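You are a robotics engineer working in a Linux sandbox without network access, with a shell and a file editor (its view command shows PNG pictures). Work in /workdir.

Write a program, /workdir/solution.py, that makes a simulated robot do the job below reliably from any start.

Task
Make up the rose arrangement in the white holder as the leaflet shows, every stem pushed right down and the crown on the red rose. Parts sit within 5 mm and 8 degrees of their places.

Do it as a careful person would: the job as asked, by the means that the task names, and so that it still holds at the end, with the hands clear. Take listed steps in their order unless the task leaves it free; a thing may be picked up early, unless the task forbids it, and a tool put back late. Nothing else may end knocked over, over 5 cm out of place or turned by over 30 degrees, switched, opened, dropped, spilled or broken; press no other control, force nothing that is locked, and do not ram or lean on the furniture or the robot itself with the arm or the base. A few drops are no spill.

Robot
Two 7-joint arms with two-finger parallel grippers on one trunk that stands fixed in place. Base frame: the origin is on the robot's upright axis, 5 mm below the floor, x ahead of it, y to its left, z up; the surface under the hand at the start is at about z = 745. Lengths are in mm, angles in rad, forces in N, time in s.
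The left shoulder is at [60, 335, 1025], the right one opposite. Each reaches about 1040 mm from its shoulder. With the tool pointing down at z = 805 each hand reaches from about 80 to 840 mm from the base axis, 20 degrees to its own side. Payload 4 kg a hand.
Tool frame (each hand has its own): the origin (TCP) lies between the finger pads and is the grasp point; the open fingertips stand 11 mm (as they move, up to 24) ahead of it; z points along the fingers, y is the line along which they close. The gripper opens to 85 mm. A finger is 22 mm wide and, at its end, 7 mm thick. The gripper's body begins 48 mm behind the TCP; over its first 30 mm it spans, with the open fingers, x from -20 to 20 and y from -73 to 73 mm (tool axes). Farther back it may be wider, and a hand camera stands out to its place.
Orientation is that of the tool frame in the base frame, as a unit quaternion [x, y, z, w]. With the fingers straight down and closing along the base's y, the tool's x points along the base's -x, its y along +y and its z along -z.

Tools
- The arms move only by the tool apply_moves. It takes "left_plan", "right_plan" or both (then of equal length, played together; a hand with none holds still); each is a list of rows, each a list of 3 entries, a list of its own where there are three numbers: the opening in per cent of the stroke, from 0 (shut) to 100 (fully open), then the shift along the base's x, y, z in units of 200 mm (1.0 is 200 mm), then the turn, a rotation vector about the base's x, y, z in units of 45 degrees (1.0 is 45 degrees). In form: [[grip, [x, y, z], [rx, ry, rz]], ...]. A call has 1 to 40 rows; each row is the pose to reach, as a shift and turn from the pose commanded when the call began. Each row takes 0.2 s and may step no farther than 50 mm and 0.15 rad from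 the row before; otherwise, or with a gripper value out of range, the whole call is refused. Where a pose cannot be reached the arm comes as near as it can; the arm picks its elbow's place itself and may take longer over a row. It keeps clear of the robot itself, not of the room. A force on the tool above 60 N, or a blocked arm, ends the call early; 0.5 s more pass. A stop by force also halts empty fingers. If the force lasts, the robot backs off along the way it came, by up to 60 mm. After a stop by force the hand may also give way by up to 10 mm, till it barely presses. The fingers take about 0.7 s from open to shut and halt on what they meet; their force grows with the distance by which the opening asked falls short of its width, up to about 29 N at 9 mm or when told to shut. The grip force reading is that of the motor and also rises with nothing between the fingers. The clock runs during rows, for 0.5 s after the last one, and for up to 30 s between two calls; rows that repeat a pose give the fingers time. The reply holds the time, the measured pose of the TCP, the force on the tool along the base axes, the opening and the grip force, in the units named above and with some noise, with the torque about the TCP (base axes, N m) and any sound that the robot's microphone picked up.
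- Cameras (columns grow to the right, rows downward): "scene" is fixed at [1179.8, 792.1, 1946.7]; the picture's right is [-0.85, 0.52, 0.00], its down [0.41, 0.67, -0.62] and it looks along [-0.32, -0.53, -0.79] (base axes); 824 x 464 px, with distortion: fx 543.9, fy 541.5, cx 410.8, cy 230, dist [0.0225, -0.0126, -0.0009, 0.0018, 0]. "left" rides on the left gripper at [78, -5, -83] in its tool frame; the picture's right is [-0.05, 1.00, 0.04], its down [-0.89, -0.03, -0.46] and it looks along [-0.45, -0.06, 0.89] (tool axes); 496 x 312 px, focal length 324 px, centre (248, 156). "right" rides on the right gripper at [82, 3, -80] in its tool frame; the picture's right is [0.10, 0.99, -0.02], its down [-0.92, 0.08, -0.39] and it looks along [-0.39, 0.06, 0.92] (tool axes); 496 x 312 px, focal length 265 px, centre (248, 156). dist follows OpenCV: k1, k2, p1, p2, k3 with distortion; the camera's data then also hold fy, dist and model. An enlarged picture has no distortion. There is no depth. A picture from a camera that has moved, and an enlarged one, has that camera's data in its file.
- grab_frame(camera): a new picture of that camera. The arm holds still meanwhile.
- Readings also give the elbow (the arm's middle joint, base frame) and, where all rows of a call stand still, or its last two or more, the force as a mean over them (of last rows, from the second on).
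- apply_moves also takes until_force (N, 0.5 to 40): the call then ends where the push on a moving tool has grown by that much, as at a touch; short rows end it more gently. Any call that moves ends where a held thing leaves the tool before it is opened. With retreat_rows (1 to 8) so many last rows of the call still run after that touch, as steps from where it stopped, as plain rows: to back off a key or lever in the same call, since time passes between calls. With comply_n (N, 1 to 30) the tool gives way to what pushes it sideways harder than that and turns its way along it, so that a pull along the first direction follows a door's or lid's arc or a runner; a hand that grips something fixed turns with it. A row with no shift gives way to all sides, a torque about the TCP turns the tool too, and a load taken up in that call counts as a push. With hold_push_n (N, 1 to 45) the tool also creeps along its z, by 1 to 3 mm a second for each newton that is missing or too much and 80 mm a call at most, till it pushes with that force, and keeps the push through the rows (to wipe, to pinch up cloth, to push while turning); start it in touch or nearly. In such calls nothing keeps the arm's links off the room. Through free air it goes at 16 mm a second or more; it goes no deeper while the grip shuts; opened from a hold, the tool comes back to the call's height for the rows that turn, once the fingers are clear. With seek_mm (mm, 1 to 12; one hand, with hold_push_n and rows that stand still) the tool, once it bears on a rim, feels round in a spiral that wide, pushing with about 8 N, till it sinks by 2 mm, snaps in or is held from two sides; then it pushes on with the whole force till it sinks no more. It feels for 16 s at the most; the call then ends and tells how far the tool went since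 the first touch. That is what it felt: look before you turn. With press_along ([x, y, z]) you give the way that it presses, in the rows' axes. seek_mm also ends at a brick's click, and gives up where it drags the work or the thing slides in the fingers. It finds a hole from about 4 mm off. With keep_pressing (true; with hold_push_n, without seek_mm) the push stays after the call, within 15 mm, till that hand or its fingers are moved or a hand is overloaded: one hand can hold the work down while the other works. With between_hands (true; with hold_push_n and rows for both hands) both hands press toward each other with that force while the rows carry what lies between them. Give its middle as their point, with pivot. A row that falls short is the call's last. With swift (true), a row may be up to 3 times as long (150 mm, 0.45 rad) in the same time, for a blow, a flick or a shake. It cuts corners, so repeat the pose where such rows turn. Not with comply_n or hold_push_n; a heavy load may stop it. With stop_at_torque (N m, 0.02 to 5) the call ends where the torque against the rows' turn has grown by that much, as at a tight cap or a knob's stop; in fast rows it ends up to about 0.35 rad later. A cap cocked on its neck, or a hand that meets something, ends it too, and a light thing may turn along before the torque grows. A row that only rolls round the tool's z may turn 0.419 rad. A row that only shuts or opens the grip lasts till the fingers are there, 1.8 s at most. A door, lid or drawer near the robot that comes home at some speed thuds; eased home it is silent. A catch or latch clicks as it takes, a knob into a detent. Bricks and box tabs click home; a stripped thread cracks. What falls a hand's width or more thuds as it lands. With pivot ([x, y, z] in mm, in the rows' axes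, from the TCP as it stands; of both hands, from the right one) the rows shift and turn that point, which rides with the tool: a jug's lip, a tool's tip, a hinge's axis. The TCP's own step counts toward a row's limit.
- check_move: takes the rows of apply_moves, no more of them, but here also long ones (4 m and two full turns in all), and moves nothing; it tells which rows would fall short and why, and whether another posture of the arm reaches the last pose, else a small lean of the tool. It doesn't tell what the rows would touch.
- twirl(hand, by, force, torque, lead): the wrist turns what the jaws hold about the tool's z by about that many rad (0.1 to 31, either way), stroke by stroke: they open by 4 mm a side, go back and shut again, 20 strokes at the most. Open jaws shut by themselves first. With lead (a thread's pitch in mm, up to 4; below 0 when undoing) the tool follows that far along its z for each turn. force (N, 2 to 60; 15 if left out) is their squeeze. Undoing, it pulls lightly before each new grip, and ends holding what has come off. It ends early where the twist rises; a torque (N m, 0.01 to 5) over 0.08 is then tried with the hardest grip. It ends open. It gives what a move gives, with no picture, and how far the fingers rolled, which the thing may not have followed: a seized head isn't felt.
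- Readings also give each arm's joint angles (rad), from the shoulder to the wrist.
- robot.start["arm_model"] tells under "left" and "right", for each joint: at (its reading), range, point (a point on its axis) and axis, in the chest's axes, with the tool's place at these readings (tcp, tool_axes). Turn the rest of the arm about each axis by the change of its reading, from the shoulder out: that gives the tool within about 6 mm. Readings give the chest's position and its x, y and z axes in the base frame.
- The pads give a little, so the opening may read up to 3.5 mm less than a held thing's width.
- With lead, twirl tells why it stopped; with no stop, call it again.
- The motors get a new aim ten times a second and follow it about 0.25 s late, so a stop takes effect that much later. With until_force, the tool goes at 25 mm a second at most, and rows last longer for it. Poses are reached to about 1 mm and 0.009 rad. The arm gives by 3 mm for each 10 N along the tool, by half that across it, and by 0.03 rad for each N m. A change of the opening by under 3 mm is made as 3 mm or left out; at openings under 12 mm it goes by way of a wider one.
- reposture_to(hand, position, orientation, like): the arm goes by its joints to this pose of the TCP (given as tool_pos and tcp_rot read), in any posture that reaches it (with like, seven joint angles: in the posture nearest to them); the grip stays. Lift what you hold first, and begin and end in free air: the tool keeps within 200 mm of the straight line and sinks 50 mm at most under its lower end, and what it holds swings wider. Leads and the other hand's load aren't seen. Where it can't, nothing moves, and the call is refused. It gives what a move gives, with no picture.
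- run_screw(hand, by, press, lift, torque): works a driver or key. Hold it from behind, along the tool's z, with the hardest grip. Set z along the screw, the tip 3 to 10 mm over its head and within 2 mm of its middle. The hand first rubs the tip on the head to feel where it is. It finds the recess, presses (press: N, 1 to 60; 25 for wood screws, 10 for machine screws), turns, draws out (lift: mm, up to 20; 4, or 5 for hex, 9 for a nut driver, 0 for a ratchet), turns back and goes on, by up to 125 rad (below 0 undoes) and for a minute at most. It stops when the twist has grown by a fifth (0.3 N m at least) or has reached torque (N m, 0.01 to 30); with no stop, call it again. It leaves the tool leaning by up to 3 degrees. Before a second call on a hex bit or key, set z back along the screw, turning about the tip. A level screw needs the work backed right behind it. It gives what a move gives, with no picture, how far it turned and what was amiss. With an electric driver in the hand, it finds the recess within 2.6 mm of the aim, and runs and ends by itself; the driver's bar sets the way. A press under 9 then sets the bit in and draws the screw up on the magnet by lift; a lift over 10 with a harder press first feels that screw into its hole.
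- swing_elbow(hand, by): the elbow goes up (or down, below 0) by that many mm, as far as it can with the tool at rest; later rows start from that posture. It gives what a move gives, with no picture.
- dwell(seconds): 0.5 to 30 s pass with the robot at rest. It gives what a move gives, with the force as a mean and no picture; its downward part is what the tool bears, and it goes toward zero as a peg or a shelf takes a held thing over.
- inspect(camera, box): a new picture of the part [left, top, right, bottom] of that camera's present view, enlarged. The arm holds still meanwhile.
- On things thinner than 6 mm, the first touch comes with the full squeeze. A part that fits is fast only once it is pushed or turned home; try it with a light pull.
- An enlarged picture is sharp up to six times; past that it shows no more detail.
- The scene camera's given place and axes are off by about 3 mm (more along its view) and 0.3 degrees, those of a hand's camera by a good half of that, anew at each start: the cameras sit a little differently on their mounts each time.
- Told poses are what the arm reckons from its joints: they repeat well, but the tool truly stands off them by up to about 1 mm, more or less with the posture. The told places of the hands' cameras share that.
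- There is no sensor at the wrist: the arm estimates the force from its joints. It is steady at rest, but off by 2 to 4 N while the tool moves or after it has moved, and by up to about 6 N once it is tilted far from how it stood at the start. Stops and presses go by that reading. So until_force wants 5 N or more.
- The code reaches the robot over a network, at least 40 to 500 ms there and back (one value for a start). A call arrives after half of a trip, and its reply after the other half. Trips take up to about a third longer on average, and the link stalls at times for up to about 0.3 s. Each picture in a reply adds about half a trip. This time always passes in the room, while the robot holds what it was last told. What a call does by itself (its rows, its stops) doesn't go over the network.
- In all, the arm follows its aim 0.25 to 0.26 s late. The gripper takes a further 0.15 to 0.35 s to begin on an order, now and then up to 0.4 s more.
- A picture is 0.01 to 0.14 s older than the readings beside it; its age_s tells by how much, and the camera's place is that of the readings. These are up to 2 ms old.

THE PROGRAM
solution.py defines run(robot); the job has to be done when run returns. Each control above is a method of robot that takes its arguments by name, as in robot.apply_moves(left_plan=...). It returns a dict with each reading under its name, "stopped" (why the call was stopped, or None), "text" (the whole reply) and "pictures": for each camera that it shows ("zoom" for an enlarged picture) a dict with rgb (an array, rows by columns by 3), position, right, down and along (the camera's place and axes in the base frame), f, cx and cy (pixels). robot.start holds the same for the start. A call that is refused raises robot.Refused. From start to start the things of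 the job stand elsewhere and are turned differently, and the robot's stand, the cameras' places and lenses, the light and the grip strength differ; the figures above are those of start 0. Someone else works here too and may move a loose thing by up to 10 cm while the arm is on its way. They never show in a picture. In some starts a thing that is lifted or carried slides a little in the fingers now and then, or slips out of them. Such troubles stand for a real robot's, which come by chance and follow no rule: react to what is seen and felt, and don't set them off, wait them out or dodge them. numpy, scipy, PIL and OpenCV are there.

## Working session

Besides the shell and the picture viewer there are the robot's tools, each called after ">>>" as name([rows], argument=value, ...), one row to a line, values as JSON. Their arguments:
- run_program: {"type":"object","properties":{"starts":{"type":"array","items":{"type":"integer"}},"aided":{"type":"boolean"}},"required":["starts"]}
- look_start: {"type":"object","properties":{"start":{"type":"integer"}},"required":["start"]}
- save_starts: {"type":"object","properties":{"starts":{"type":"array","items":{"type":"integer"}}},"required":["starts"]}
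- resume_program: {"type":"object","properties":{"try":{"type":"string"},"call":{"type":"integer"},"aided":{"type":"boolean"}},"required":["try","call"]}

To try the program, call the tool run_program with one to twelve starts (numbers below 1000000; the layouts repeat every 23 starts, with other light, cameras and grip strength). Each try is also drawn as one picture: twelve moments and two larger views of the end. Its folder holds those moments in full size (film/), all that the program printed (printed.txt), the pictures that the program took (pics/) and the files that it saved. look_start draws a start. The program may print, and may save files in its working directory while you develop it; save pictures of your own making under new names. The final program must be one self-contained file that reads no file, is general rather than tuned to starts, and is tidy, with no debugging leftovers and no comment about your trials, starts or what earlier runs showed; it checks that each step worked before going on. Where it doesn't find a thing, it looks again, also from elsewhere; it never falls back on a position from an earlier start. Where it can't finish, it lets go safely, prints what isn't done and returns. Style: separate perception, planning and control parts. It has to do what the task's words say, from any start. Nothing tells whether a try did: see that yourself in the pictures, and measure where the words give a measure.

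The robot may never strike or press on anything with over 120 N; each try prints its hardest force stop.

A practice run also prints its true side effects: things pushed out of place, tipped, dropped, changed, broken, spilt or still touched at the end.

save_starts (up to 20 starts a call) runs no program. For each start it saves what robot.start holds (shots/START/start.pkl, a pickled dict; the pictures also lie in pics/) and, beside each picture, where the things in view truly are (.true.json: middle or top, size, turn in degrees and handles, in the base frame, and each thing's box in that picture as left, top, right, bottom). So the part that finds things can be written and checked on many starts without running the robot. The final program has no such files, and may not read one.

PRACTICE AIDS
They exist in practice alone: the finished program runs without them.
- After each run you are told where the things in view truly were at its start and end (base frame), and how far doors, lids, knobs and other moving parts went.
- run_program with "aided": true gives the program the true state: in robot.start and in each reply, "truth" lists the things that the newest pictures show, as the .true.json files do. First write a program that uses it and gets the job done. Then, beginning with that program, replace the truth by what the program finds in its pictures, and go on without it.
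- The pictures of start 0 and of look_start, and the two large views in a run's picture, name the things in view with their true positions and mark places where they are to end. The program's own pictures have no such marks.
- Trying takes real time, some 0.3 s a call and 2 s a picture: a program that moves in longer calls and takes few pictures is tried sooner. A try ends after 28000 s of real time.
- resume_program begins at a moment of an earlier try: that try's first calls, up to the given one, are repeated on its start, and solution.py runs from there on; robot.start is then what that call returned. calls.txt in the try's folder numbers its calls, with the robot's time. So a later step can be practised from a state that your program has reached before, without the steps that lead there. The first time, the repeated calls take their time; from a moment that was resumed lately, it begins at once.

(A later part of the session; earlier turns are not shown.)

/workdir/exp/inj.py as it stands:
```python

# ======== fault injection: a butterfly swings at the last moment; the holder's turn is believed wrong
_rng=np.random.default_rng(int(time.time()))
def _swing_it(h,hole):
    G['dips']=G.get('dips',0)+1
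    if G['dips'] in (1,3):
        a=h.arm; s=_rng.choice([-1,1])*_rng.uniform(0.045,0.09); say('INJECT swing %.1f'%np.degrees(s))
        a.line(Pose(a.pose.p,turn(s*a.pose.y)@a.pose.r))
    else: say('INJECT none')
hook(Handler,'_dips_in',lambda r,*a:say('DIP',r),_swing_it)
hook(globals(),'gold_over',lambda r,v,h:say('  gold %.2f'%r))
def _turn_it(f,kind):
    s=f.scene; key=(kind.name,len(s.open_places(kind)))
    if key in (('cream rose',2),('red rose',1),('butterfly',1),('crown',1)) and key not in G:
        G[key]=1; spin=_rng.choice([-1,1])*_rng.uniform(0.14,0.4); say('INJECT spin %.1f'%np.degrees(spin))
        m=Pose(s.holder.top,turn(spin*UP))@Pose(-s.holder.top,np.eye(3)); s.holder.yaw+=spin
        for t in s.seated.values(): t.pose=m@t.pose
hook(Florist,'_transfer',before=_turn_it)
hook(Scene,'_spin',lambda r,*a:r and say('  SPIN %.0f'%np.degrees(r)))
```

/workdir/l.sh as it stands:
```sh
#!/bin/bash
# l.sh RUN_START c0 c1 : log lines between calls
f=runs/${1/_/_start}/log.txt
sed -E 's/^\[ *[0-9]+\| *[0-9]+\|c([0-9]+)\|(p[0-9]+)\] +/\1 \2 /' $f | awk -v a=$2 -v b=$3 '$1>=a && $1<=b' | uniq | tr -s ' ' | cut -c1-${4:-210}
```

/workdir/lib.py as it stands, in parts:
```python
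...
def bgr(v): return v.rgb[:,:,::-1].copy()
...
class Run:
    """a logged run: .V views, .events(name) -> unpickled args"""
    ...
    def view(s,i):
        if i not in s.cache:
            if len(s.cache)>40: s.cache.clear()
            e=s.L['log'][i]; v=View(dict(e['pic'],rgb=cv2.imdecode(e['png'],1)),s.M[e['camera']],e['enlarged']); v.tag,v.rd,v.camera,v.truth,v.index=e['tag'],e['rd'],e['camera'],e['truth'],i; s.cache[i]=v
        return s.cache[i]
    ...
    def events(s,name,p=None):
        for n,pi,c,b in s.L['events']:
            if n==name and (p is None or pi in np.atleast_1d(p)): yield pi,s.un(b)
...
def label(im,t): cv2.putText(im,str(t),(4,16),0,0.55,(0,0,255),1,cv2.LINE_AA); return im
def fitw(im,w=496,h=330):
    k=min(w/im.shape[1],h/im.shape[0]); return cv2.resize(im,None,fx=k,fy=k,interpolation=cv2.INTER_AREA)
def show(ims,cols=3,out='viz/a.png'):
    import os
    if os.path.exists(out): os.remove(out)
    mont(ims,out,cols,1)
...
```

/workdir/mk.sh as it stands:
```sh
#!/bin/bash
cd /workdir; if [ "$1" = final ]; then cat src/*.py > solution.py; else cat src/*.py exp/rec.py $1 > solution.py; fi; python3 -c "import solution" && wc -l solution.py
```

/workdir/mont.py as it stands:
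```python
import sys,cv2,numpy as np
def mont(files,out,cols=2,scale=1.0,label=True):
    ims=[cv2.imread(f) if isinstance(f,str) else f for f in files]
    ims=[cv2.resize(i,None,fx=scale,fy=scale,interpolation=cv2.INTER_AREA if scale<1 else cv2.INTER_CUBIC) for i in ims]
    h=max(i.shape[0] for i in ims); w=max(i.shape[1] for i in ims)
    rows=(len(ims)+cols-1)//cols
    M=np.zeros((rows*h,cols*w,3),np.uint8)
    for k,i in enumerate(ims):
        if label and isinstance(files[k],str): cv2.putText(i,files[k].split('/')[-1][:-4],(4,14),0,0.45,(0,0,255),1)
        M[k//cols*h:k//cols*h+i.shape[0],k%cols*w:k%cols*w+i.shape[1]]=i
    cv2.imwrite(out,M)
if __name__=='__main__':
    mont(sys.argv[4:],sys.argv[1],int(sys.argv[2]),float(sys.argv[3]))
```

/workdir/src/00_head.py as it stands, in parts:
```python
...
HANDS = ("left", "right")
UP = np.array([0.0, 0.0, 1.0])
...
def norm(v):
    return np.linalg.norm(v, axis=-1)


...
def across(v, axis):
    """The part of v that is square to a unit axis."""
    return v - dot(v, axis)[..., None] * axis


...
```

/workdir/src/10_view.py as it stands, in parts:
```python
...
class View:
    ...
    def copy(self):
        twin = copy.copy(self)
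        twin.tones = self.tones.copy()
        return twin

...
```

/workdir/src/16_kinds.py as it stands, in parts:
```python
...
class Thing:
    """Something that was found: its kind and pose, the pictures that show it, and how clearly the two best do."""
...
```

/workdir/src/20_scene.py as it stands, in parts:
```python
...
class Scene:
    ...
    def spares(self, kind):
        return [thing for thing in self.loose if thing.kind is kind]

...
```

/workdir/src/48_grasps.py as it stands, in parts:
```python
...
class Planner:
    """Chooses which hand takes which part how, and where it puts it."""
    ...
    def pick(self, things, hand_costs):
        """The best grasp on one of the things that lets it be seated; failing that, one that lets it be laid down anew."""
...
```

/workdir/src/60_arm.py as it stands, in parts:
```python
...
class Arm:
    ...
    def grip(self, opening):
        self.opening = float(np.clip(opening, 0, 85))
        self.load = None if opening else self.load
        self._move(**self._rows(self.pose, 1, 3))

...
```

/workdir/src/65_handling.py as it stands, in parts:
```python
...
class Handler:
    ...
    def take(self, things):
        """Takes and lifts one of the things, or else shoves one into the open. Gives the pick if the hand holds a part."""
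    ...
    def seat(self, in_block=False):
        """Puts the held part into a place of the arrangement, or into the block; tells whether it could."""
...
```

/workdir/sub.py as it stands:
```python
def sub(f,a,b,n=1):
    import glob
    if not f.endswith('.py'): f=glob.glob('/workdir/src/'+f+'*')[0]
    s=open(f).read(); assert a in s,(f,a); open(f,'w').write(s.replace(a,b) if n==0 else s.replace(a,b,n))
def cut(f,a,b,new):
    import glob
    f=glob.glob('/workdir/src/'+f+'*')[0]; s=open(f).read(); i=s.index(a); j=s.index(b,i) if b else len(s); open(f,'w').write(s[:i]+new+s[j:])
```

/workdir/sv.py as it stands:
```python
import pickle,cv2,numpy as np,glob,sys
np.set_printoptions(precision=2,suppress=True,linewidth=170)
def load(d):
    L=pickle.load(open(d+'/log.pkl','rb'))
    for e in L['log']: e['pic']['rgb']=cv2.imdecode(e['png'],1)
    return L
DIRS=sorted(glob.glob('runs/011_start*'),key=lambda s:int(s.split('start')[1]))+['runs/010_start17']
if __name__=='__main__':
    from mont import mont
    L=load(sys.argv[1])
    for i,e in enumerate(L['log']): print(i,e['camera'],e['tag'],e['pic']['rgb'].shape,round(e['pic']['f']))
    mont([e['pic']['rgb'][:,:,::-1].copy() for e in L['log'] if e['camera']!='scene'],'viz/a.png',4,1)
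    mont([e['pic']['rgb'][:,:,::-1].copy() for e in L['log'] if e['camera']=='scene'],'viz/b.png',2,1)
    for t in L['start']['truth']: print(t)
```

```bash
cd /workdir && ./l.sh 041_182 433 999 400 | grep -v holder | sed -E 's/(lea|blo|but\^|red\^|cro)\([^)]*\) ?//g' | cut -c1-150 | head -50; grep -l SHOVE runs/0[234]*/log.txt | while read f; do echo $f $(grep -c SHOVE $f); done | tail -12
```

```text
451 p121 stock True 7 cre(661,-205,757 t100|70/49) 
451 p121 PICK None
451 p121 SHOVE right cre(661,-205,757 t100|70/49) cost 1.0 [ 15.5 -58. 0. ]
457 p122 again cre(660,-205,756 t101|69/69) 0.70 moved [-1. -0. -1.] ERR [ 4. -2.3 -2.3] tilt 101.3/90
462 p122 stop stopped in row 15 (right hand): the force on the tool changed by as much as was asked; the commanded pose now lies on the row's line, as
462 p122 push left 5.8 F [-0.2 -0.1 2.7] w 14.8
482 p129 stock True 7 cre(720,-159,908 t32|52/41)
482 p129 PICK right cre(720,-159,908 t32|52/41) cost 0.9 lean 25 w59 direct True
485 p130 again cre(719,-160,908 t33|52/41) 0.00 moved [-0.2 -0.3 -0.1] ERR [-24.1 -9.2 43.5] tilt 33.0/0
486 p131 again cre(719,-162,909 t32|51/41) 0.19 moved [-0.7 -2.6 1.5] ERR [-24. -11.4 45.1] tilt 32.8/0
486 p131 ! Trouble the cream rose isn't seen where it was
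486 p131 Setback: the cream rose isn't seen where it was.
506 p140 stock False 7 
512 p143 stock True 10 cre(668,-233,766 t96|60/58) 
512 p143 PICK None
512 p143 SHOVE right cre(668,-233,766 t96|60/58) cost 1.5 [ 15.5 -58. 0. ]
518 p144 again cre(670,-229,762 t88|80/80) 0.80 moved [ 2.7 3.8 -4.2] ERR [ 1.4 0. -1. ] tilt 88.0/90
518 p144 ! NoWay the cream rose lies a little otherwise
518 p144 PICK None
518 p144 SHOVE right cre(670,-229,762 t88|60/58) cost 0.1 [ 9.3 -34.8 0. ]
522 p145 again cre(670,-229,760 t89|69/61) 0.62 moved [-0.7 0.1 -2. ] ERR [ 0.9 0.2 -2.4] tilt 89.5/90
528 p145 push left 4.0 F [-0.9 -1.3 1.3] w 14.4
549 p152 stock True 7 cre(681,-252,764 t88|78/78) 
549 p152 PICK None
549 p152 SHOVE None
549 p152 ! Trouble there is no way to take a cream rose
549 p152 Setback: there is no way to take a cream rose.
567 p161 stock False 7 
574 p164 stock True 10 cre(680,-250,762 t93|76/73) 
574 p164 PICK None
574 p164 SHOVE right cre(680,-250,762 t93|76/73) cost 2.8 [ 9.3 -34.8 0. ]
579 p165 again cre(681,-250,761 t94|86/86) 0.87 moved [ 0.3 0.2 -1.1] ERR [0.3 0.3 0.1] tilt 94.4/90
584 p165 stop stopped in row 7 (right hand): the force on the tool changed by as much as was asked; the commanded pose now lies on the row's line, as 
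584 p165 push left 18.3 F [ 0.6 -0.4 0.4] w 14.0
604 p172 stock True 7 cre(699,-84,907 t34|52/46) 
604 p172 PICK right cre(699,-84,907 t34|52/46) cost 3.5 lean 45 w59 direct True
608 p173 again cre(699,-85,907 t33|55/41) 0.14 moved [-0.5 -1.2 1. ] ERR [-5.3 27.3 43.2] tilt 33.5/0
609 p174 again cre(698,-81,907 t32|65/65) 0.65 moved [-1. 2.5 0.8] ERR [ -4.3 -27.3 42.8] tilt 32.3/0
613 p174 shut 0.0
615 p174 ! Trouble the grasp on the cream rose failed
615 p174 Setback: the grasp on the cream rose failed.
635 p183 stock True 7 cre(686,-258,761 t92|67/58) 
635 p183 PICK None
635 p183 SHOVE right cre(686,-258,761 t92|67/58) cost 2.2 [-18. 31.2 0. ]
636 p183 ! NoWay there is no clear way for the right arm
636 p183 PICK None
636 p183 SHOVE right cre(686,-258,761 t92|67/58) cost 3.7 [-18. 31.2 0. ]
637 p183 ! NoWay there is no clear way for the right arm
637 p183 PICK None
637 p183 SHOVE right cre(686,-258,761 t92|67/58) cost 5.2 [-18. 31.2 0. ]
runs/024_start99/log.txt 3
runs/028_start124/log.txt 1
runs/028_start126/log.txt 1
runs/029_start130/log.txt 1
runs/029_start136/log.txt 4
runs/035_start149/log.txt 1
runs/036_start159/log.txt 3
runs/041_start176/log.txt 3
runs/041_start179/log.txt 5
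runs/041_start180/log.txt 1
runs/041_start182/log.txt 21
runs/041_start183/log.txt 4
```

```bash
cd /workdir && cat > t_early.py <<'EOF'
from lib import *
for a in sys.argv[1:]:
    R=Run(a); p,(P,things,hc)=next(R.events('pick')); s=P.scene; out=[]
    for t in list(s.loose):
        if t.stands or t.kind is s.frill: continue
        d=norm(across(t.middle-s.foot,UP))
        if d>200: continue
        t0=time.time(); now=P.pick([t],hc); keep=s.loose
        s.seated['frill']=Thing(s.frill,s.seat('frill')); s.loose=[x for x in keep if x is t or x.kind not in (s.frill,s.cream)]
        later=P.pick([t],hc); s.seated.clear(); 
        clean=P.pick([t],hc); s.loose=keep
        f=lambda k:k and '%.1f%s w%d'%(k.cost,'D' if k.direct else '',k.grip.opening)
        out.append('%s d%d now %s clean %s later %s (%.0fs)'%(t.kind.name[:3],d,f(now),f(clean),f(later),time.time()-t0))
    print(a,int(a[4:])%23,' | '.join(out),flush=True)
EOF
for a in 024_99 028_124 028_126 029_130 029_136 035_149 036_159 041_182; do python3 t_early.py $a 2>&1 | tail -1 | cut -c1-300 & done; wait; nproc
```

```text
028_126 11 
035_149 11 
029_130 15 
036_159 21 cre d133 now None clean None later None (1s) | cre d139 now 1.5D w59 clean 1.5D w59 later 1.5D w59 (12s)
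041_182 21 cre d134 now 17.1 w12 clean 17.1 w12 later None (2s) | cre d140 now 0.5D w59 clean 0.5D w59 later 0.5D w59 (13s)
028_124 9 cre d105 now 13.5 w21 clean 13.5 w21 later 13.5 w21 (0s) | cre d192 now 0.2D w58 clean 0.2D w58 later 0.2D w58 (15s)
029_136 21 cre d132 now 17.1 w12 clean 17.1 w12 later None (3s) | cre d140 now 1.0D w59 clean 1.0D w59 later 1.0D w59 (13s)
024_99 7 cro d187 now 1.0D w53 clean 1.0D w53 later 1.0D w53 (1s) | cre d192 now 0.2D w59 clean 0.2D w59 later 1.4D w59 (15s) | cre d104 now 17.9 w56 clean 17.9 w56 later None (1s)
2
```

```bash
cd /workdir && cat > e1.py <<'EOF'
from sub import sub,cut
sub('48','''    def shove(self, things, hand_costs):''','''    def hemmed_in(self):
        """The parts beside the holder that no grasp would get to once the frill is on."""
        scene, later = self.scene, copy.copy(self.scene)
        later.seated = {"frill": Thing(scene.frill, scene.seat("frill"))}
        later.loose = [thing for thing in scene.loose if thing.kind not in (scene.frill, scene.cream)]
        return [thing for thing in scene.loose if not thing.stands and norm(thing.middle - scene.foot) < 170
                and not Planner(later, self.kinematics).pick([thing], dict.fromkeys(HANDS, 0))]

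    def shove(self, things, hand_costs):''')
sub('66','''    STEPS, PATIENCE, CORRECTIONS = 200, 25, 9  # the most steps, setbacks, and corrections of one part
''','''    STEPS, PATIENCE, CORRECTIONS = 200, 25, 9  # the most steps, setbacks, and corrections of one part
    CLEARINGS = 6  # the most tries at moving parts out from under the frill's place
''')
sub('66','self.corrections, self.reviewed = Counter(), False','self.corrections, self.clearings, self.reviewed = Counter(), 0, False')
sub('66','''        self.reviewed = False
        pick = self.handler.take(scene.spares(kind))
        if pick and not (pick.direct and self.handler.seat()):
''','''        hemmed_in = self.handler.planner.hemmed_in()[:1] if kind is scene.frill and self.clearings < self.CLEARINGS else []
        self.clearings, self.reviewed = self.clearings + len(hemmed_in), False
        pick = self.handler.take(hemmed_in or scene.spares(kind))
        if pick and (hemmed_in or not (pick.direct and self.handler.seat())):
''')
sub('66','''or puts it where it can be taken better."""''','''or puts it where it can be taken better.

        Before the frill goes on, a part that it would hem in is laid in the open instead.
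        """''')
EOF
python3 e1.py && sed -i "s/^hook(globals(),'gold_over'.*/hook(globals(),'bend_over',lambda r,v,h:say('  gold %.2f'%r))/; s/(1,3):/(1,4):/; s/0.045,0.09/0.06,0.1/; s/(('cream rose',2),('red rose',1),('butterfly',1),('crown',1))/(('butterfly',1),)/" exp/inj.py && echo "hook(Planner,'hemmed_in',lambda r,p:r and say('HEMMED',*map(tdesc,r)))" >> exp/rec.py && ./mk.sh exp/inj.py && sed -n '/def _transfer/,/def _check/p' src/66_florist.py; df -h . | tail -1
```

```text
2627 solution.py
    def _transfer(self, kind):
        """Takes a part of that kind and seats it, or puts it where it can be taken better.

        Before the frill goes on, a part that it would hem in is laid in the open instead.
        """
        scene = self.scene
        if not scene.spares(kind):
            raise Trouble(f"no {kind.name} is to be seen")
        hemmed_in = self.handler.planner.hemmed_in()[:1] if kind is scene.frill and self.clearings < self.CLEARINGS else []
        self.clearings, self.reviewed = self.clearings + len(hemmed_in), False
        pick = self.handler.take(hemmed_in or scene.spares(kind))
        if pick and (hemmed_in or not (pick.direct and self.handler.seat())):
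            self.handler.put_aside()
            self.lookout.survey(self.handler.arm.pose.p)

    def _check(self, place):
/dev/vda        252G   18G   64G  22% /
```

>>> run_program(starts=[182,159,136,99,205,180,183], aided=true)

```text
start 182: the program ran to its end; ended at 1334 s after 683 calls; force stops 0; side effects: none; picture: runs/042_start182/film.png
truly, at the start (base frame, mm): flower holder middle [740.0, -82.0, 792.0], turned -149.0 degrees; pleated frill middle [935.0, 134.0, 775.0], turned 38.0 degrees; cream stem rose middle [615.0, -78.0, 763.0], turned -145.0 degrees; cream stem rose middle [440.0, -42.0, 779.0], turned -15.0 degrees; cream stem rose middle [635.0, -162.0, 763.0], turned 39.0 degrees; cream stem rose middle [527.0, -214.0, 793.0], turned 155.0 degrees; cream stem rose middle [590.0, -254.0, 793.0], turned -122.0 degrees; cream stem rose middle [525.0, -290.0, 793.0], turned -64.0 degrees; red stem rose middle [459.0, -248.0, 805.0], turned -144.0 degrees; butterfly pick middle [642.0, -297.0, 817.0], turned -152.0 degrees; butterfly pick middle [582.0, -323.0, 816.0], turned -152.0 degrees; butterfly pick middle [516.0, -363.0, 817.0], turned -152.0 degrees; little crown middle [581.0, 83.0, 751.0], turned 1.0 degrees; stem block middle [537.0, -237.0, 760.0], turned -152.0 degrees
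truly, at the end (base frame, mm): flower holder middle [740.0, -82.0, 792.0], turned -149.0 degrees; pleated frill middle [740.0, -82.0, 849.0], turned 19.0 degrees; cream stem rose middle [692.0, -112.0, 846.0], turned 159.0 degrees; cream stem rose middle [789.0, -108.0, 846.0], turned -143.0 degrees; cream stem rose middle [692.0, -54.0, 846.0], turned 55.0 degrees; cream stem rose middle [741.0, -137.0, 846.0], turned -51.0 degrees; cream stem rose middle [738.0, -28.0, 846.0], turned -165.0 degrees; cream stem rose middle [788.0, -55.0, 846.0], turned -26.0 degrees; red stem rose middle [742.0, -81.0, 859.0], turned 33.0 degrees; butterfly pick middle [672.0, -84.0, 870.0], turned 92.0 degrees; butterfly pick middle [771.0, -23.0, 870.0], turned 150.0 degrees; butterfly pick middle [776.0, -142.0, 870.0], turned 32.0 degrees; little crown middle [742.0, -81.0, 915.0], turned 3.0 degrees
The arrangement is complete.

start 159: the program ran to its end; ended at 1345 s after 767 calls; force stops 0; side effects: none; picture: runs/042_start159/film.png
truly, at the start (base frame, mm): flower holder middle [740.0, -82.0, 792.0], turned -149.0 degrees; pleated frill middle [935.0, 134.0, 775.0], turned 38.0 degrees; cream stem rose middle [615.0, -78.0, 763.0], turned -145.0 degrees; cream stem rose middle [436.0, -154.0, 783.0], turned 64.0 degrees; cream stem rose middle [635.0, -162.0, 763.0], turned 39.0 degrees; cream stem rose middle [527.0, -214.0, 793.0], turned 155.0 degrees; cream stem rose middle [590.0, -254.0, 793.0], turned -122.0 degrees; cream stem rose middle [525.0, -290.0, 793.0], turned -64.0 degrees; red stem rose middle [459.0, -248.0, 805.0], turned -144.0 degrees; butterfly pick middle [642.0, -297.0, 817.0], turned -152.0 degrees; butterfly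 pick middle [582.0, -323.0, 816.0], turned -152.0 degrees; butterfly pick middle [516.0, -363.0, 817.0], turned -152.0 degrees; little crown middle [581.0, 83.0, 751.0], turned 1.0 degrees; stem block middle [537.0, -237.0, 760.0], turned -152.0 degrees
truly, at the end (base frame, mm): flower holder middle [740.0, -82.0, 792.0], turned -149.0 degrees; pleated frill middle [739.0, -82.0, 849.0], turned 18.0 degrees; cream stem rose middle [787.0, -55.0, 846.0], turned 151.0 degrees; cream stem rose middle [790.0, -109.0, 846.0], turned -176.0 degrees; cream stem rose middle [739.0, -137.0, 846.0], turned 74.0 degrees; cream stem rose middle [693.0, -113.0, 846.0], turned -164.0 degrees; cream stem rose middle [737.0, -28.0, 846.0], turned -96.0 degrees; cream stem rose middle [692.0, -56.0, 846.0], turned 70.0 degrees; red stem rose middle [737.0, -82.0, 859.0], turned -105.0 degrees; butterfly pick middle [671.0, -83.0, 870.0], turned 93.0 degrees; butterfly pick middle [773.0, -22.0, 870.0], turned 149.0 degrees; butterfly pick middle [776.0, -141.0, 870.0], turned 32.0 degrees; little crown middle [736.0, -83.0, 915.0], turned -103.0 degrees
The arrangement is complete.

start 136: the program ran to its end; ended at 1714 s after 809 calls; force stops 0; side effects: none; picture: runs/042_start136/film.png
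truly, at the start (base frame, mm): flower holder middle [740.0, -82.0, 792.0], turned -149.0 degrees; pleated frill middle [935.0, 134.0, 775.0], turned 38.0 degrees; cream stem rose middle [615.0, -78.0, 763.0], turned -145.0 degrees; cream stem rose middle [471.0, -106.0, 779.0], turned -82.0 degrees; cream stem rose middle [635.0, -162.0, 763.0], turned 39.0 degrees; cream stem rose middle [527.0, -214.0, 793.0], turned 155.0 degrees; cream stem rose middle [590.0, -254.0, 793.0], turned -122.0 degrees; cream stem rose middle [525.0, -290.0, 793.0], turned -64.0 degrees; red stem rose middle [459.0, -248.0, 805.0], turned -144.0 degrees; butterfly pick middle [642.0, -297.0, 817.0], turned -152.0 degrees; butterfly pick middle [582.0, -323.0, 816.0], turned -152.0 degrees; butterfly pick middle [516.0, -363.0, 817.0], turned -152.0 degrees; little crown middle [581.0, 83.0, 751.0], turned 1.0 degrees; stem block middle [537.0, -237.0, 760.0], turned -152.0 degrees
truly, at the end (base frame, mm): flower holder middle [746.0, -81.0, 792.0], turned -149.0 degrees; pleated frill middle [742.0, -81.0, 849.0], turned 13.0 degrees; cream stem rose middle [793.0, -51.0, 846.0], turned 85.0 degrees; cream stem rose middle [795.0, -107.0, 846.0], turned -58.0 degrees; cream stem rose middle [746.0, -137.0, 846.0], turned 63.0 degrees; cream stem rose middle [698.0, -53.0, 846.0], turned -123.0 degrees; cream stem rose middle [699.0, -110.0, 846.0], turned -112.0 degrees; cream stem rose middle [745.0, -24.0, 846.0], turned -40.0 degrees; red stem rose middle [747.0, -79.0, 859.0], turned -131.0 degrees; butterfly pick middle [647.0, -290.0, 817.0], turned 89.0 degrees; butterfly pick middle [582.0, -323.0, 816.0], turned -152.0 degrees; butterfly pick middle [719.0, -104.0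, 847.0], turned 61.0 degrees; little crown middle [581.0, 83.0, 751.0], turned 1.0 degrees
Not done: 3 x butterfly not placed; 1 x crown not placed.

start 99: the program ran to its end; ended at 2145 s after 909 calls; force stops 0; side effects: none; picture: runs/042_start99/film.png
truly, at the start (base frame, mm): flower holder middle [684.0, 145.0, 789.0], turned -18.0 degrees; pleated frill middle [862.0, 364.0, 771.0], turned -144.0 degrees; cream stem rose middle [678.0, 51.0, 776.0], turned 169.0 degrees; cream stem rose middle [348.0, -49.0, 760.0], turned 25.0 degrees; cream stem rose middle [804.0, -20.0, 753.0], turned 45.0 degrees; cream stem rose middle [530.0, -94.0, 789.0], turned -153.0 degrees; cream stem rose middle [605.0, -111.0, 789.0], turned -78.0 degrees; cream stem rose middle [555.0, -164.0, 789.0], turned -29.0 degrees; red stem rose middle [456.0, -164.0, 776.0], turned -89.0 degrees; butterfly pick middle [669.0, -131.0, 813.0], turned -133.0 degrees; butterfly pick middle [621.0, -183.0, 813.0], turned -133.0 degrees; butterfly pick middle [572.0, -235.0, 813.0], turned -133.0 degrees; little crown middle [577.0, 300.0, 748.0], turned -33.0 degrees; stem block middle [548.0, -109.0, 757.0], turned -133.0 degrees
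truly, at the end (base frame, mm): flower holder middle [667.0, 147.0, 789.0], turned -20.0 degrees; pleated frill middle [666.0, 147.0, 845.0], turned 166.0 degrees; cream stem rose middle [675.0, 92.0, 842.0], turned -50.0 degrees; cream stem rose middle [625.0, 111.0, 842.0], turned 71.0 degrees; cream stem rose middle [657.0, 203.0, 842.0], turned -83.0 degrees; cream stem rose middle [717.0, 128.0, 842.0], turned 177.0 degrees; cream stem rose middle [616.0, 167.0, 842.0], turned 47.0 degrees; cream stem rose middle [708.0, 181.0, 842.0], turned -72.0 degrees; red stem rose middle [665.0, 149.0, 855.0], turned -119.0 degrees; butterfly pick middle [711.0, 101.0, 866.0], turned -140.0 degrees; butterfly pick middle [824.0, 348.0, 740.0], turned -120.0 degrees; butterfly pick middle [598.0, 136.0, 866.0], turned -81.0 degrees; little crown middle [577.0, 300.0, 748.0], turned -33.0 degrees
Not done: 1 x butterfly not placed; 1 x crown not placed.

start 205: the program ran to its end; ended at 1161 s after 714 calls; force stops 0; side effects: none; picture: runs/042_start205/film.png
truly, at the start (base frame, mm): flower holder middle [740.0, -82.0, 792.0], turned -149.0 degrees; pleated frill middle [935.0, 134.0, 775.0], turned 38.0 degrees; cream stem rose middle [615.0, -78.0, 763.0], turned -145.0 degrees; cream stem rose middle [382.0, -64.0, 757.0], turned 154.0 degrees; cream stem rose middle [635.0, -162.0, 763.0], turned 39.0 degrees; cream stem rose middle [527.0, -214.0, 793.0], turned 155.0 degrees; cream stem rose middle [589.0, -254.0, 793.0], turned -122.0 degrees; cream stem rose middle [525.0, -290.0, 793.0], turned -64.0 degrees; red stem rose middle [459.0, -248.0, 805.0], turned -144.0 degrees; butterfly pick middle [642.0, -297.0, 817.0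], turned -152.0 degrees; butterfly pick middle [582.0, -323.0, 816.0], turned -152.0 degrees; butterfly pick middle [516.0, -363.0, 817.0], turned -152.0 degrees; little crown middle [581.0, 83.0, 751.0], turned 1.0 degrees; stem block middle [537.0, -237.0, 760.0], turned -152.0 degrees
truly, at the end (base frame, mm): flower holder middle [740.0, -82.0, 792.0], turned -149.0 degrees; pleated frill middle [738.0, -82.0, 849.0], turned 16.0 degrees; cream stem rose middle [788.0, -109.0, 846.0], turned 122.0 degrees; cream stem rose middle [692.0, -54.0, 846.0], turned 172.0 degrees; cream stem rose middle [739.0, -138.0, 846.0], turned 98.0 degrees; cream stem rose middle [693.0, -111.0, 846.0], turned -171.0 degrees; cream stem rose middle [789.0, -54.0, 846.0], turned -93.0 degrees; cream stem rose middle [737.0, -28.0, 846.0], turned -21.0 degrees; red stem rose middle [742.0, -83.0, 859.0], turned -168.0 degrees; butterfly pick middle [672.0, -82.0, 870.0], turned 91.0 degrees; butterfly pick middle [776.0, -140.0, 870.0], turned 32.0 degrees; butterfly pick middle [774.0, -23.0, 870.0], turned 150.0 degrees; little crown middle [742.0, -85.0, 915.0], turned 32.0 degrees
The arrangement is complete.

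start 180: the program ran to its end; ended at 1533 s after 834 calls; force stops 0; side effects: none; picture: runs/042_start180/film.png
truly, at the start (base frame, mm): flower holder middle [656.0, 94.0, 790.0], turned -108.0 degrees; pleated frill middle [647.0, 434.0, 773.0], turned -65.0 degrees; cream stem rose middle [432.0, 90.0, 762.0], turned 86.0 degrees; cream stem rose middle [474.0, -122.0, 781.0], turned -7.0 degrees; cream stem rose middle [601.0, -64.0, 791.0], turned 161.0 degrees; cream stem rose middle [573.0, -134.0, 791.0], turned -152.0 degrees; cream stem rose middle [647.0, -122.0, 791.0], turned -58.0 degrees; cream stem rose middle [618.0, -192.0, 791.0], turned -11.0 degrees; red stem rose middle [546.0, -198.0, 803.0], turned -112.0 degrees; butterfly pick middle [715.0, -109.0, 815.0], turned -113.0 degrees; butterfly pick middle [687.0, -174.0, 815.0], turned -113.0 degrees; butterfly pick middle [660.0, -239.0, 815.0], turned -113.0 degrees; little crown middle [508.0, 149.0, 749.0], turned 53.0 degrees; stem block middle [596.0, -141.0, 758.0], turned -113.0 degrees
truly, at the end (base frame, mm): flower holder middle [656.0, 94.0, 790.0], turned -108.0 degrees; pleated frill middle [656.0, 94.0, 847.0], turned -115.0 degrees; cream stem rose middle [601.0, 84.0, 844.0], turned -16.0 degrees; cream stem rose middle [673.0, 146.0, 844.0], turned 8.0 degrees; cream stem rose middle [692.0, 54.0, 844.0], turned -175.0 degrees; cream stem rose middle [708.0, 105.0, 844.0], turned -137.0 degrees; cream stem rose middle [619.0, 136.0, 844.0], turned -33.0 degrees; cream stem rose middle [638.0, 40.0, 844.0], turned 3.0 degrees; red stem rose middle [657.0, 96.0, 857.0], turned -94.0 degrees; butterfly pick middle [721.0, 73.0, 868.0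], turned -108.0 degrees; butterfly pick middle [605.0, 50.0, 868.0], turned 130.0 degrees; butterfly pick middle [643.0, 160.0, 868.0], turned -167.0 degrees; little crown middle [659.0, 97.0, 913.0], turned 56.0 degrees
The arrangement is complete.

start 183: the program ran to its end; ended at 1022 s after 638 calls; force stops 0; side effects: none; picture: runs/042_start183/film.png
truly, at the start (base frame, mm): flower holder middle [553.0, 168.0, 797.0], turned 160.0 degrees; pleated frill middle [590.0, 454.0, 781.0], turned 128.0 degrees; cream stem rose middle [414.0, 93.0, 769.0], turned 150.0 degrees; cream stem rose middle [430.0, -157.0, 770.0], turned 102.0 degrees; cream stem rose middle [609.0, 18.0, 797.0], turned 171.0 degrees; cream stem rose middle [620.0, -54.0, 797.0], turned -120.0 degrees; cream stem rose middle [678.0, -9.0, 797.0], turned -31.0 degrees; cream stem rose middle [686.0, -77.0, 797.0], turned 20.0 degrees; red stem rose middle [642.0, -216.0, 769.0], turned 172.0 degrees; butterfly pick middle [725.0, 34.0, 820.0], turned -82.0 degrees; butterfly pick middle [733.0, -33.0, 820.0], turned -82.0 degrees; butterfly pick middle [742.0, -98.0, 820.0], turned -82.0 degrees; little crown middle [394.0, 182.0, 758.0], turned 148.0 degrees; stem block middle [642.0, -49.0, 767.0], turned -82.0 degrees
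truly, at the end (base frame, mm): flower holder middle [553.0, 168.0, 797.0], turned 160.0 degrees; pleated frill middle [553.0, 166.0, 850.0], turned 99.0 degrees; cream stem rose middle [592.0, 201.0, 848.0], turned 156.0 degrees; cream stem rose middle [563.0, 118.0, 848.0], turned 97.0 degrees; cream stem rose middle [505.0, 187.0, 848.0], turned -176.0 degrees; cream stem rose middle [514.0, 133.0, 848.0], turned -67.0 degrees; cream stem rose middle [602.0, 149.0, 848.0], turned -9.0 degrees; cream stem rose middle [543.0, 220.0, 848.0], turned 53.0 degrees; red stem rose middle [552.0, 170.0, 860.0], turned -83.0 degrees; butterfly pick middle [614.0, 181.0, 870.0], turned -81.0 degrees; butterfly pick middle [511.0, 217.0, 870.0], turned -139.0 degrees; butterfly pick middle [531.0, 107.0, 870.0], turned -19.0 degrees; little crown middle [551.0, 171.0, 913.0], turned -168.0 degrees
The arrangement is complete.
```

```bash
cd /workdir && cat > i.sh <<'EOF'
for d in runs/$1_start*; do echo "== $d"; grep "INJECT\|gold\|DIP\|SPIN\|HEMMED\|SHOVE\|Setback" $d/log.txt | sed -E 's/^\[ *[0-9]+\| *[0-9]+\|c([0-9]+)\|(p[0-9]+)\] +/\1\/\2 /' | awk '{ if ($2=="gold") printf " %s", $3; else if ($2=="DIP") printf " DIP %s", $3; else if ($2=="SPIN") printf " S%s", $3; else if ($2=="SHOVE") printf " SHOVE"; else printf "\n%s", substr($0,1,64) }' | head -${2:-14}; echo; done
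EOF
bash i.sh 042
```

```text
== runs/042_start136

46/p20 HEMMED cre(648,-181,760 t95|73/64) SHOVE
76/p28 HEMMED cre(613,-108,766 t88|72/68) SHOVE
76/p28 Setback: there is no way to take a cream rose.
95/p37 HEMMED cre(612,-109,764 t90|67/60) SHOVE
95/p37 Setback: there is no way to take a cream rose. SHOVE
578/p141 INJECT swing -3.8 0.00 0.04 DIP True
598/p149 Setback: the butterfly isn't seen in its place.
643/p164 INJECT none 0.35 0.24 DIP False
671/p173 INJECT none 0.32 0.31 DIP False
697/p187 Setback: the holder isn't where it was.
729/p201 Setback: the holder isn't where it was.
744/p213 Setback: the holder isn't where it was.
759/p225 Setback: the holder isn't where it was.

== runs/042_start159

45/p20 HEMMED cre(648,-180,763 t92|69/68)
53/p21 Setback: the fingers didn't get to the cream rose.
72/p30 HEMMED cre(648,-181,761 t94|65/63)
429/p104 INJECT swing -4.2 0.32 0.66 DIP False
458/p113 INJECT none 0.00 0.01 DIP True
494/p122 INJECT none 0.00 0.00 DIP True
507/p126 INJECT spin 17.6 S-18
591/p145 INJECT swing -5.2 0.37 0.53 DIP False
625/p154 INJECT none 0.02 0.00 DIP True
649/p162 Setback: the crown isn't seen where it was.
== runs/042_start180

390/p92 INJECT swing 3.9 0.68 0.61 DIP False
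417/p101 INJECT none 0.01 0.02 DIP True
456/p110 INJECT none 0.03 0.00 DIP True
470/p114 INJECT spin 9.1 S-10
532/p129 INJECT swing -3.7 0.02 0.49 DIP False
== runs/042_start182

44/p20 HEMMED cre(649,-181,759 t96|74/71)
427/p101 INJECT swing -5.7 0.06 0.35 DIP False
455/p110 INJECT none 0.01 0.01 DIP True
493/p119 INJECT none 0.02 0.01 DIP True
507/p123 INJECT spin 14.4 S-14
590/p142 INJECT swing -5.2 0.43 0.54 DIP False
618/p151 INJECT none 0.01 -0.00 DIP True
== runs/042_start183

418/p100 INJECT swing -5.7 0.53 0.62 DIP False
446/p109 INJECT none 0.00 -0.00 DIP True
483/p118 INJECT none 0.02 0.01 DIP True
495/p122 INJECT spin 14.4 S-14
538/p134 INJECT swing -5.2 0.06 0.62 DIP False
== runs/042_start205

44/p20 HEMMED cre(649,-180,761 t91|73/71)
53/p21 Setback: the fingers didn't get to the cream rose.
72/p30 HEMMED cre(649,-180,759 t95|76/71)
426/p103 INJECT swing -5.7 0.10 0.36 DIP False
454/p112 INJECT none 0.00 0.01 DIP True
499/p122 INJECT none -0.00 0.01 DIP True
512/p126 INJECT spin 14.4 S-14
594/p145 INJECT swing -5.2 0.36 0.27 DIP False
619/p154 INJECT none 0.00 0.00 DIP True
== runs/042_start99

56/p25 Setback: the frill isn't seen where it was.
82/p34 HEMMED cre(663,52,757 t139|64/57)
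455/p110 INJECT swing -5.0 0.01 0.02 DIP True
476/p118 Setback: the butterfly isn't seen in its place.
538/p141 INJECT none 0.03 0.13 DIP True
578/p152 INJECT none 0.02 0.00 DIP True
592/p156 INJECT spin -12.2
592/p156 Setback: no butterfly is to be seen. S12
625/p170 Setback: no butterfly is to be seen.
657/p184 Setback: no butterfly is to be seen.
691/p198 Setback: no butterfly is to be seen. SHOVE SHOVE SHOVE SHOVE SHOVE
813/p229 Setback: there is no clear way for the left arm. SHOVE SHOVE SHOVE SHOVE SHOVE SHOVE
842/p242 Setback: there is no clear way for the left arm. SHOVE SHOVE SHOVE SHOVE SHOVE SHOVE
```

```bash
cd /workdir && cat > t_x.py <<'EOF'
from lib import *
ims=[]
for a in sys.argv[1:]:
    s,P=a.split(':'); R=Run(s)
    for p in map(int,P.split(',')): ims.append(label(fitw(bgr(R.view(p)),370,270),'%s p%d'%(s,p)))
show(ims,4)
EOF
python3 t_x.py 042_136:141,142,143,164 042_99:110,111,112,141 042_136:173,175,179,183; ./l.sh 042_136 570 700 400 | sed -E 's/(lea|blo|red\^|cro)\([^)]*\) ?//g' | cut -c1-150 | head -48;  ./l.sh 042_99 455 480 150 | head -12
```

```text
570 p139 held 2 True 0.8/0.6 tip moved [2.6 4.8 1.1] swung 2.2 ERR [-1.9 -2.8 0.6] tilt 2.4/2 yaw 1
570 p139 seat (8, 0.6)
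576 p141 holder True [739.2 -85.5 846.3] -28.1 ([740.0, -84.0], -148.0)
578 p141 INJECT swing -3.8
581 p141 stop stopped in row 8 (right hand): the force on the tool changed by as much as was asked; the commanded pose now lies on the row's line, as 
582 p141 shut 5.3
582 p141 push left 8.6 F [ 0.7 -1.4 0.9] w 5.3
583 p142 gold 0.00
584 p143 gold 0.04
584 p143 DIP True
586 p143 push left 0.5 F [-0.5 -1. 2. ] w 5.3
592 p145 holder True [739.1 -85.4 846.3] -28.1 ([740.0, -84.0], -148.0)
592 p145 CHECK butterfly 8 False ERR [-16.9 -4.7 7.2] tilt 0.0/74 yaw 1
595 p147 holder True [739.2 -86.5 846.3] -28.1 ([740.0, -84.0], -148.0)
595 p147 CHECK butterfly 8 False ERR [-16.9 -5.8 7.2] tilt 0.0/74 yaw 1
598 p149 holder True [738.9 -86.7 846.3] -28.1 ([740.0, -84.0], -148.0)
598 p149 CHECK butterfly 8 False ERR [-17.1 -5.9 7.2] tilt 0.0/74 yaw 1
598 p149 ! Trouble the butterfly isn't seen in its place
598 p149 Setback: the butterfly isn't seen in its place.
601 p151 holder True [739.1 -86. 846.3] -28.1 ([740.0, -84.0], -148.0)
617 p158 stock True 7 but^(641,-298,868 t4|73/54) but^(579,-319,868 t4|64/53) but(648,-88,883 t73|54/51)
617 p158 PICK right but^(641,-298,868 t4|73/54) cost 0.3 lean 10 w23 direct True
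621 p159 again but^(641,-297,868 t3|75/54) 0.27 moved [ 0.2 0.9 -0.2] ERR [3.4 1.5 0.9] tilt 3.6/4 yaw -2
622 p160 again but^(641,-297,868 t3|82/82) 0.82 moved [-0.1 0.9 0.1] ERR [3.2 1.5 1.2] tilt 3.7/4 yaw -2
626 p160 shut 5.3
628 p160 seat (8, 0.6)
635 p162 held 2 True 0.8/0.5 tip moved [2.2 1.6 0.8] swung 1.2 ERR [-1. -2.1 0.9] tilt 1.0/0 yaw 1
635 p162 seat (8, 0.6)
641 p164 holder True [738.9 -86.5 846.3] -28.1 ([740.0, -84.0], -148.0)
643 p164 INJECT none
646 p164 push left 2.6 F [-2.5 -0.9 4.3] w 5.3
647 p165 gold 0.35
648 p166 gold 0.24
648 p166 DIP False
649 p166 seat (8, 0.6)
656 p168 holder True [739.2 -84.5 846.3] -28.1 ([739.0, -84.0], -148.0)
658 p170 held 2 True 0.8/0.6 tip moved [-1. -0.3 -0.1] swung 0.3 ERR [-0.3 -0.9 0.9] tilt 0.3/0 yaw -0
661 p171 held 3 True 0.6/0.1 tip moved [-1.4 -0.3 0.6] swung 0.4 ERR [-0.4 -0.6 0.2] tilt 0.4/0 yaw 1
663 p171 seat (8, 0.6)
669 p173 holder True [739.1 -85.5 846.3] -28.1 ([739.0, -84.0], -148.0)
671 p173 INJECT none
673 p173 push left 1.0 F [-1.3 -1.4 2. ] w 5.3
674 p174 gold 0.32
675 p175 gold 0.31
675 p175 DIP False
676 p175 seat (8, 0.6)
684 p177 holder False [739.1 -85.5 846.3] -28.1 ([746.0, -81.0], -149.0)
686 p179 holder False [739.1 -85.5 846.3] -28.1 ([746.0, -81.0], -149.0)
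455 p110 INJECT swing -5.0
458 p110 stop stopped in row 7 (right hand): the force on the tool changed by as much as was asked; the commanded pose now lies on the row's line, as 
459 p110 shut 5.3
459 p110 push left 10.1 F [-1.9 1.9 1.9] w 5.3
460 p111 gold 0.01
461 p112 gold 0.02
461 p112 DIP True
463 p112 stop stopped in row 18 (right hand): the force on the tool changed by as much as was asked; the commanded pose now lies on the row's line, as
464 p112 shut 5.3
464 p112 push left 14.0 F [-2.9 1. 0.7] w 5.3
470 p114 holder True [683.7 143.8 840.2] -18.3 ([684.0, 144.0], -18.0)
470 p114 CHECK butterfly 8 False ERR [ 2.3 44.1 5. ] tilt 0.0/53 yaw -67
```

View /workdir/viz/a.png

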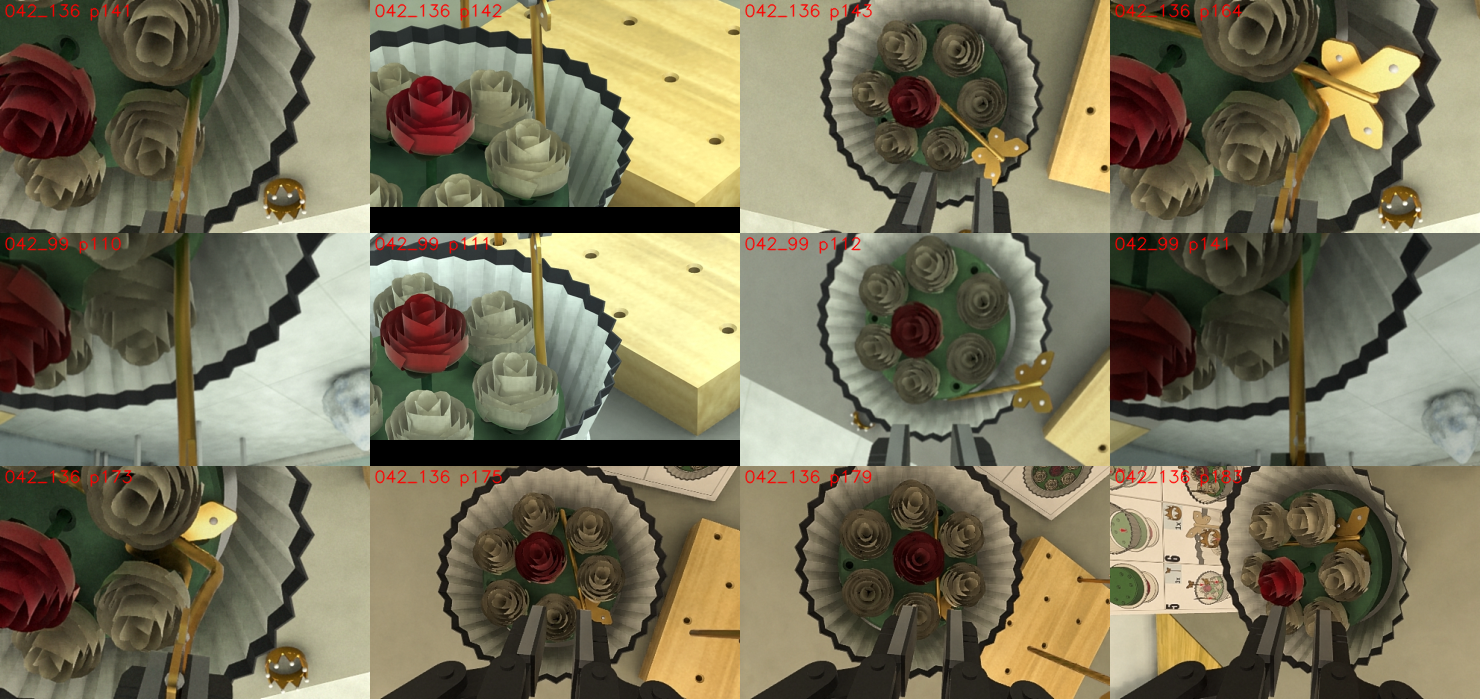

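```bash
cd /workdir && ./l.sh 042_99 476 830 400 | grep -v "holder True\|gold\|CHECK" | sed -E 's/(lea|blo|red\^|cro)\([^)]*\) ?//g' | cut -c1-140 | head -56; ./l.sh 042_99 82 135 140 | grep -v stock | head -14
```

```text
476 p118 ! Trouble the butterfly isn't seen in its place
476 p118 Setback: the butterfly isn't seen in its place.
494 p127 stock False 7 but^(670,-133,862 t4|59/51) but^(573,-236,863 t3|36/34)
502 p130 stock False 10 but^(670,-133,862 t4|59/51) but^(573,-236,863 t3|36/34)
514 p136 PICK right but^(573,-236,863 t3|36/34) cost 0.9 lean 40 w23 direct True
519 p137 again but^(574,-236,863 t3|49/49) 0.49 moved [1.2 0.4 0.4] ERR [1.8 2.6 0.3] tilt 3.6/3 yaw -7
523 p137 shut 5.3
525 p137 seat (9, 0.6)
530 p139 held 2 True 1.3/0.2 tip moved [-0.4 -0.5 1.1] swung 1.0 ERR [ 1.5 0.9 -0.3] tilt 1.1/1 yaw 1
530 p139 seat (8, 0.6)
538 p141 INJECT none
540 p141 push left 0.9 F [-0.4 1.1 0.5] w 5.3
542 p143 DIP True
544 p143 push left 0.6 F [-0.5 0.6 -0.6] w 5.3
554 p147 PICK right but^(670,-133,862 t4|59/51) cost 1.0 lean 29 w23 direct True
559 p148 again but^(669,-131,863 t3|70/70) 0.70 moved [-0.7 1.5 0.3] ERR [ 1.1 3.4 -0.4] tilt 3.4/4 yaw 0
563 p148 shut 5.3
565 p148 seat (9, 0.6)
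571 p150 held 2 True 0.8/0.1 tip moved [ 0.9 0.8 -0.3] swung 0.4 ERR [ 0.5 -0.3 -0.1] tilt 0.3/0 yaw -0
571 p150 seat (9, 0.6)
578 p152 INJECT none
580 p152 push left 1.0 F [-0.1 1.8 1. ] w 5.3
582 p154 DIP True
584 p154 push left 1.2 F [-0.7 2.9 -2.6] w 5.3
592 p156 INJECT spin -12.2
592 p156 ! Trouble no butterfly is to be seen
592 p156 Setback: no butterfly is to be seen.
595 p158 SPIN 12
610 p165 stock False 7 
619 p168 stock False 10 
625 p170 ! Trouble no butterfly is to be seen
625 p170 Setback: no butterfly is to be seen.
648 p179 stock False 7 
654 p182 stock False 10 
657 p184 ! Trouble no butterfly is to be seen
657 p184 Setback: no butterfly is to be seen.
679 p193 stock False 7 
685 p196 stock False 10 
691 p198 ! Trouble no butterfly is to be seen
691 p198 Setback: no butterfly is to be seen.
713 p207 stock False 7 
722 p210 stock True 10 but(616,53,887 t53|79/48)
722 p210 PICK None
722 p210 SHOVE right but(616,53,887 t53|79/48) cost -5.7 [-138.6 80. 0. ]
728 p211 again but(616,53,887 t51|81/48) 0.46 moved [-0.2 -0.5 0.2] ERR [-4.9 6.7 -4.5] tilt 51.8/53 yaw 2
756 p218 stock False 7 
765 p221 stock True 10 but(565,254,739 t90|56/50)
765 p221 PICK left but(565,254,739 t90|56/50) cost 19.3 lean 84 w19 direct False
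772 p222 again but(564,254,736 t90|69/69) 0.69 moved [-0.9 -0. -2.4] ERR [10.6 -3.6 -2.7] tilt 90.7/90 yaw -1
777 p222 stop stopped in row 13 (left hand): the force on the tool changed by as much as was asked; the commanded pose now lies on the row's
777 p222 push left 4.2 F [-0.1 -2.1 2.8] w 19.1
778 p222 shut 5.3
779 p222 seat None
779 p222 LAY [776.6 375.5 770.6]
786 p222 push left 0.9 F [ 1. -1.2 2.4] w 5.3
809 p229 stock True 7 but(865,319,738 t90|77/77) 
82 p34 PICK None
82 p34 HEMMED cre(663,52,757 t139|64/57)
82 p34 PICK left cre(663,52,757 t139|64/57) cost 19.3 lean 119 w56 direct False
90 p35 again cre(661,51,758 t136|70/70) 0.70 moved [-1.9 -1.5 1.8] ERR [-1.1 0.3 -1. ] tilt 136.0/137
94 p35 shut 48.8
95 p35 LAY [504.9 101.7 768.6]
102 p35 stop stopped in row 15 (left hand): the force on the tool changed by as much as was asked; the commanded pose now lies on the row's 
103 p35 shut 48.8
103 p35 push left 3.0 F [ 0.4 -0.8 0.7] w 48.8
127 p42 PICK left fri(937,365,802 t0|67/54) cost 0.0 lean 0 w28 direct True
130 p43 again fri(938,365,802 t0|64/55) 0.30 moved [0.9 0. 0. ] ERR [ 0.8 -0.5 0.4] tilt 0.0/0
131 p44 again fri(937,365,802 t0|67/60) 0.61 moved [-0.5 0.3 0. ] ERR [-0.5 -0.3 0.4] tilt 0.0/0
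135 p44 shut 3.2
```

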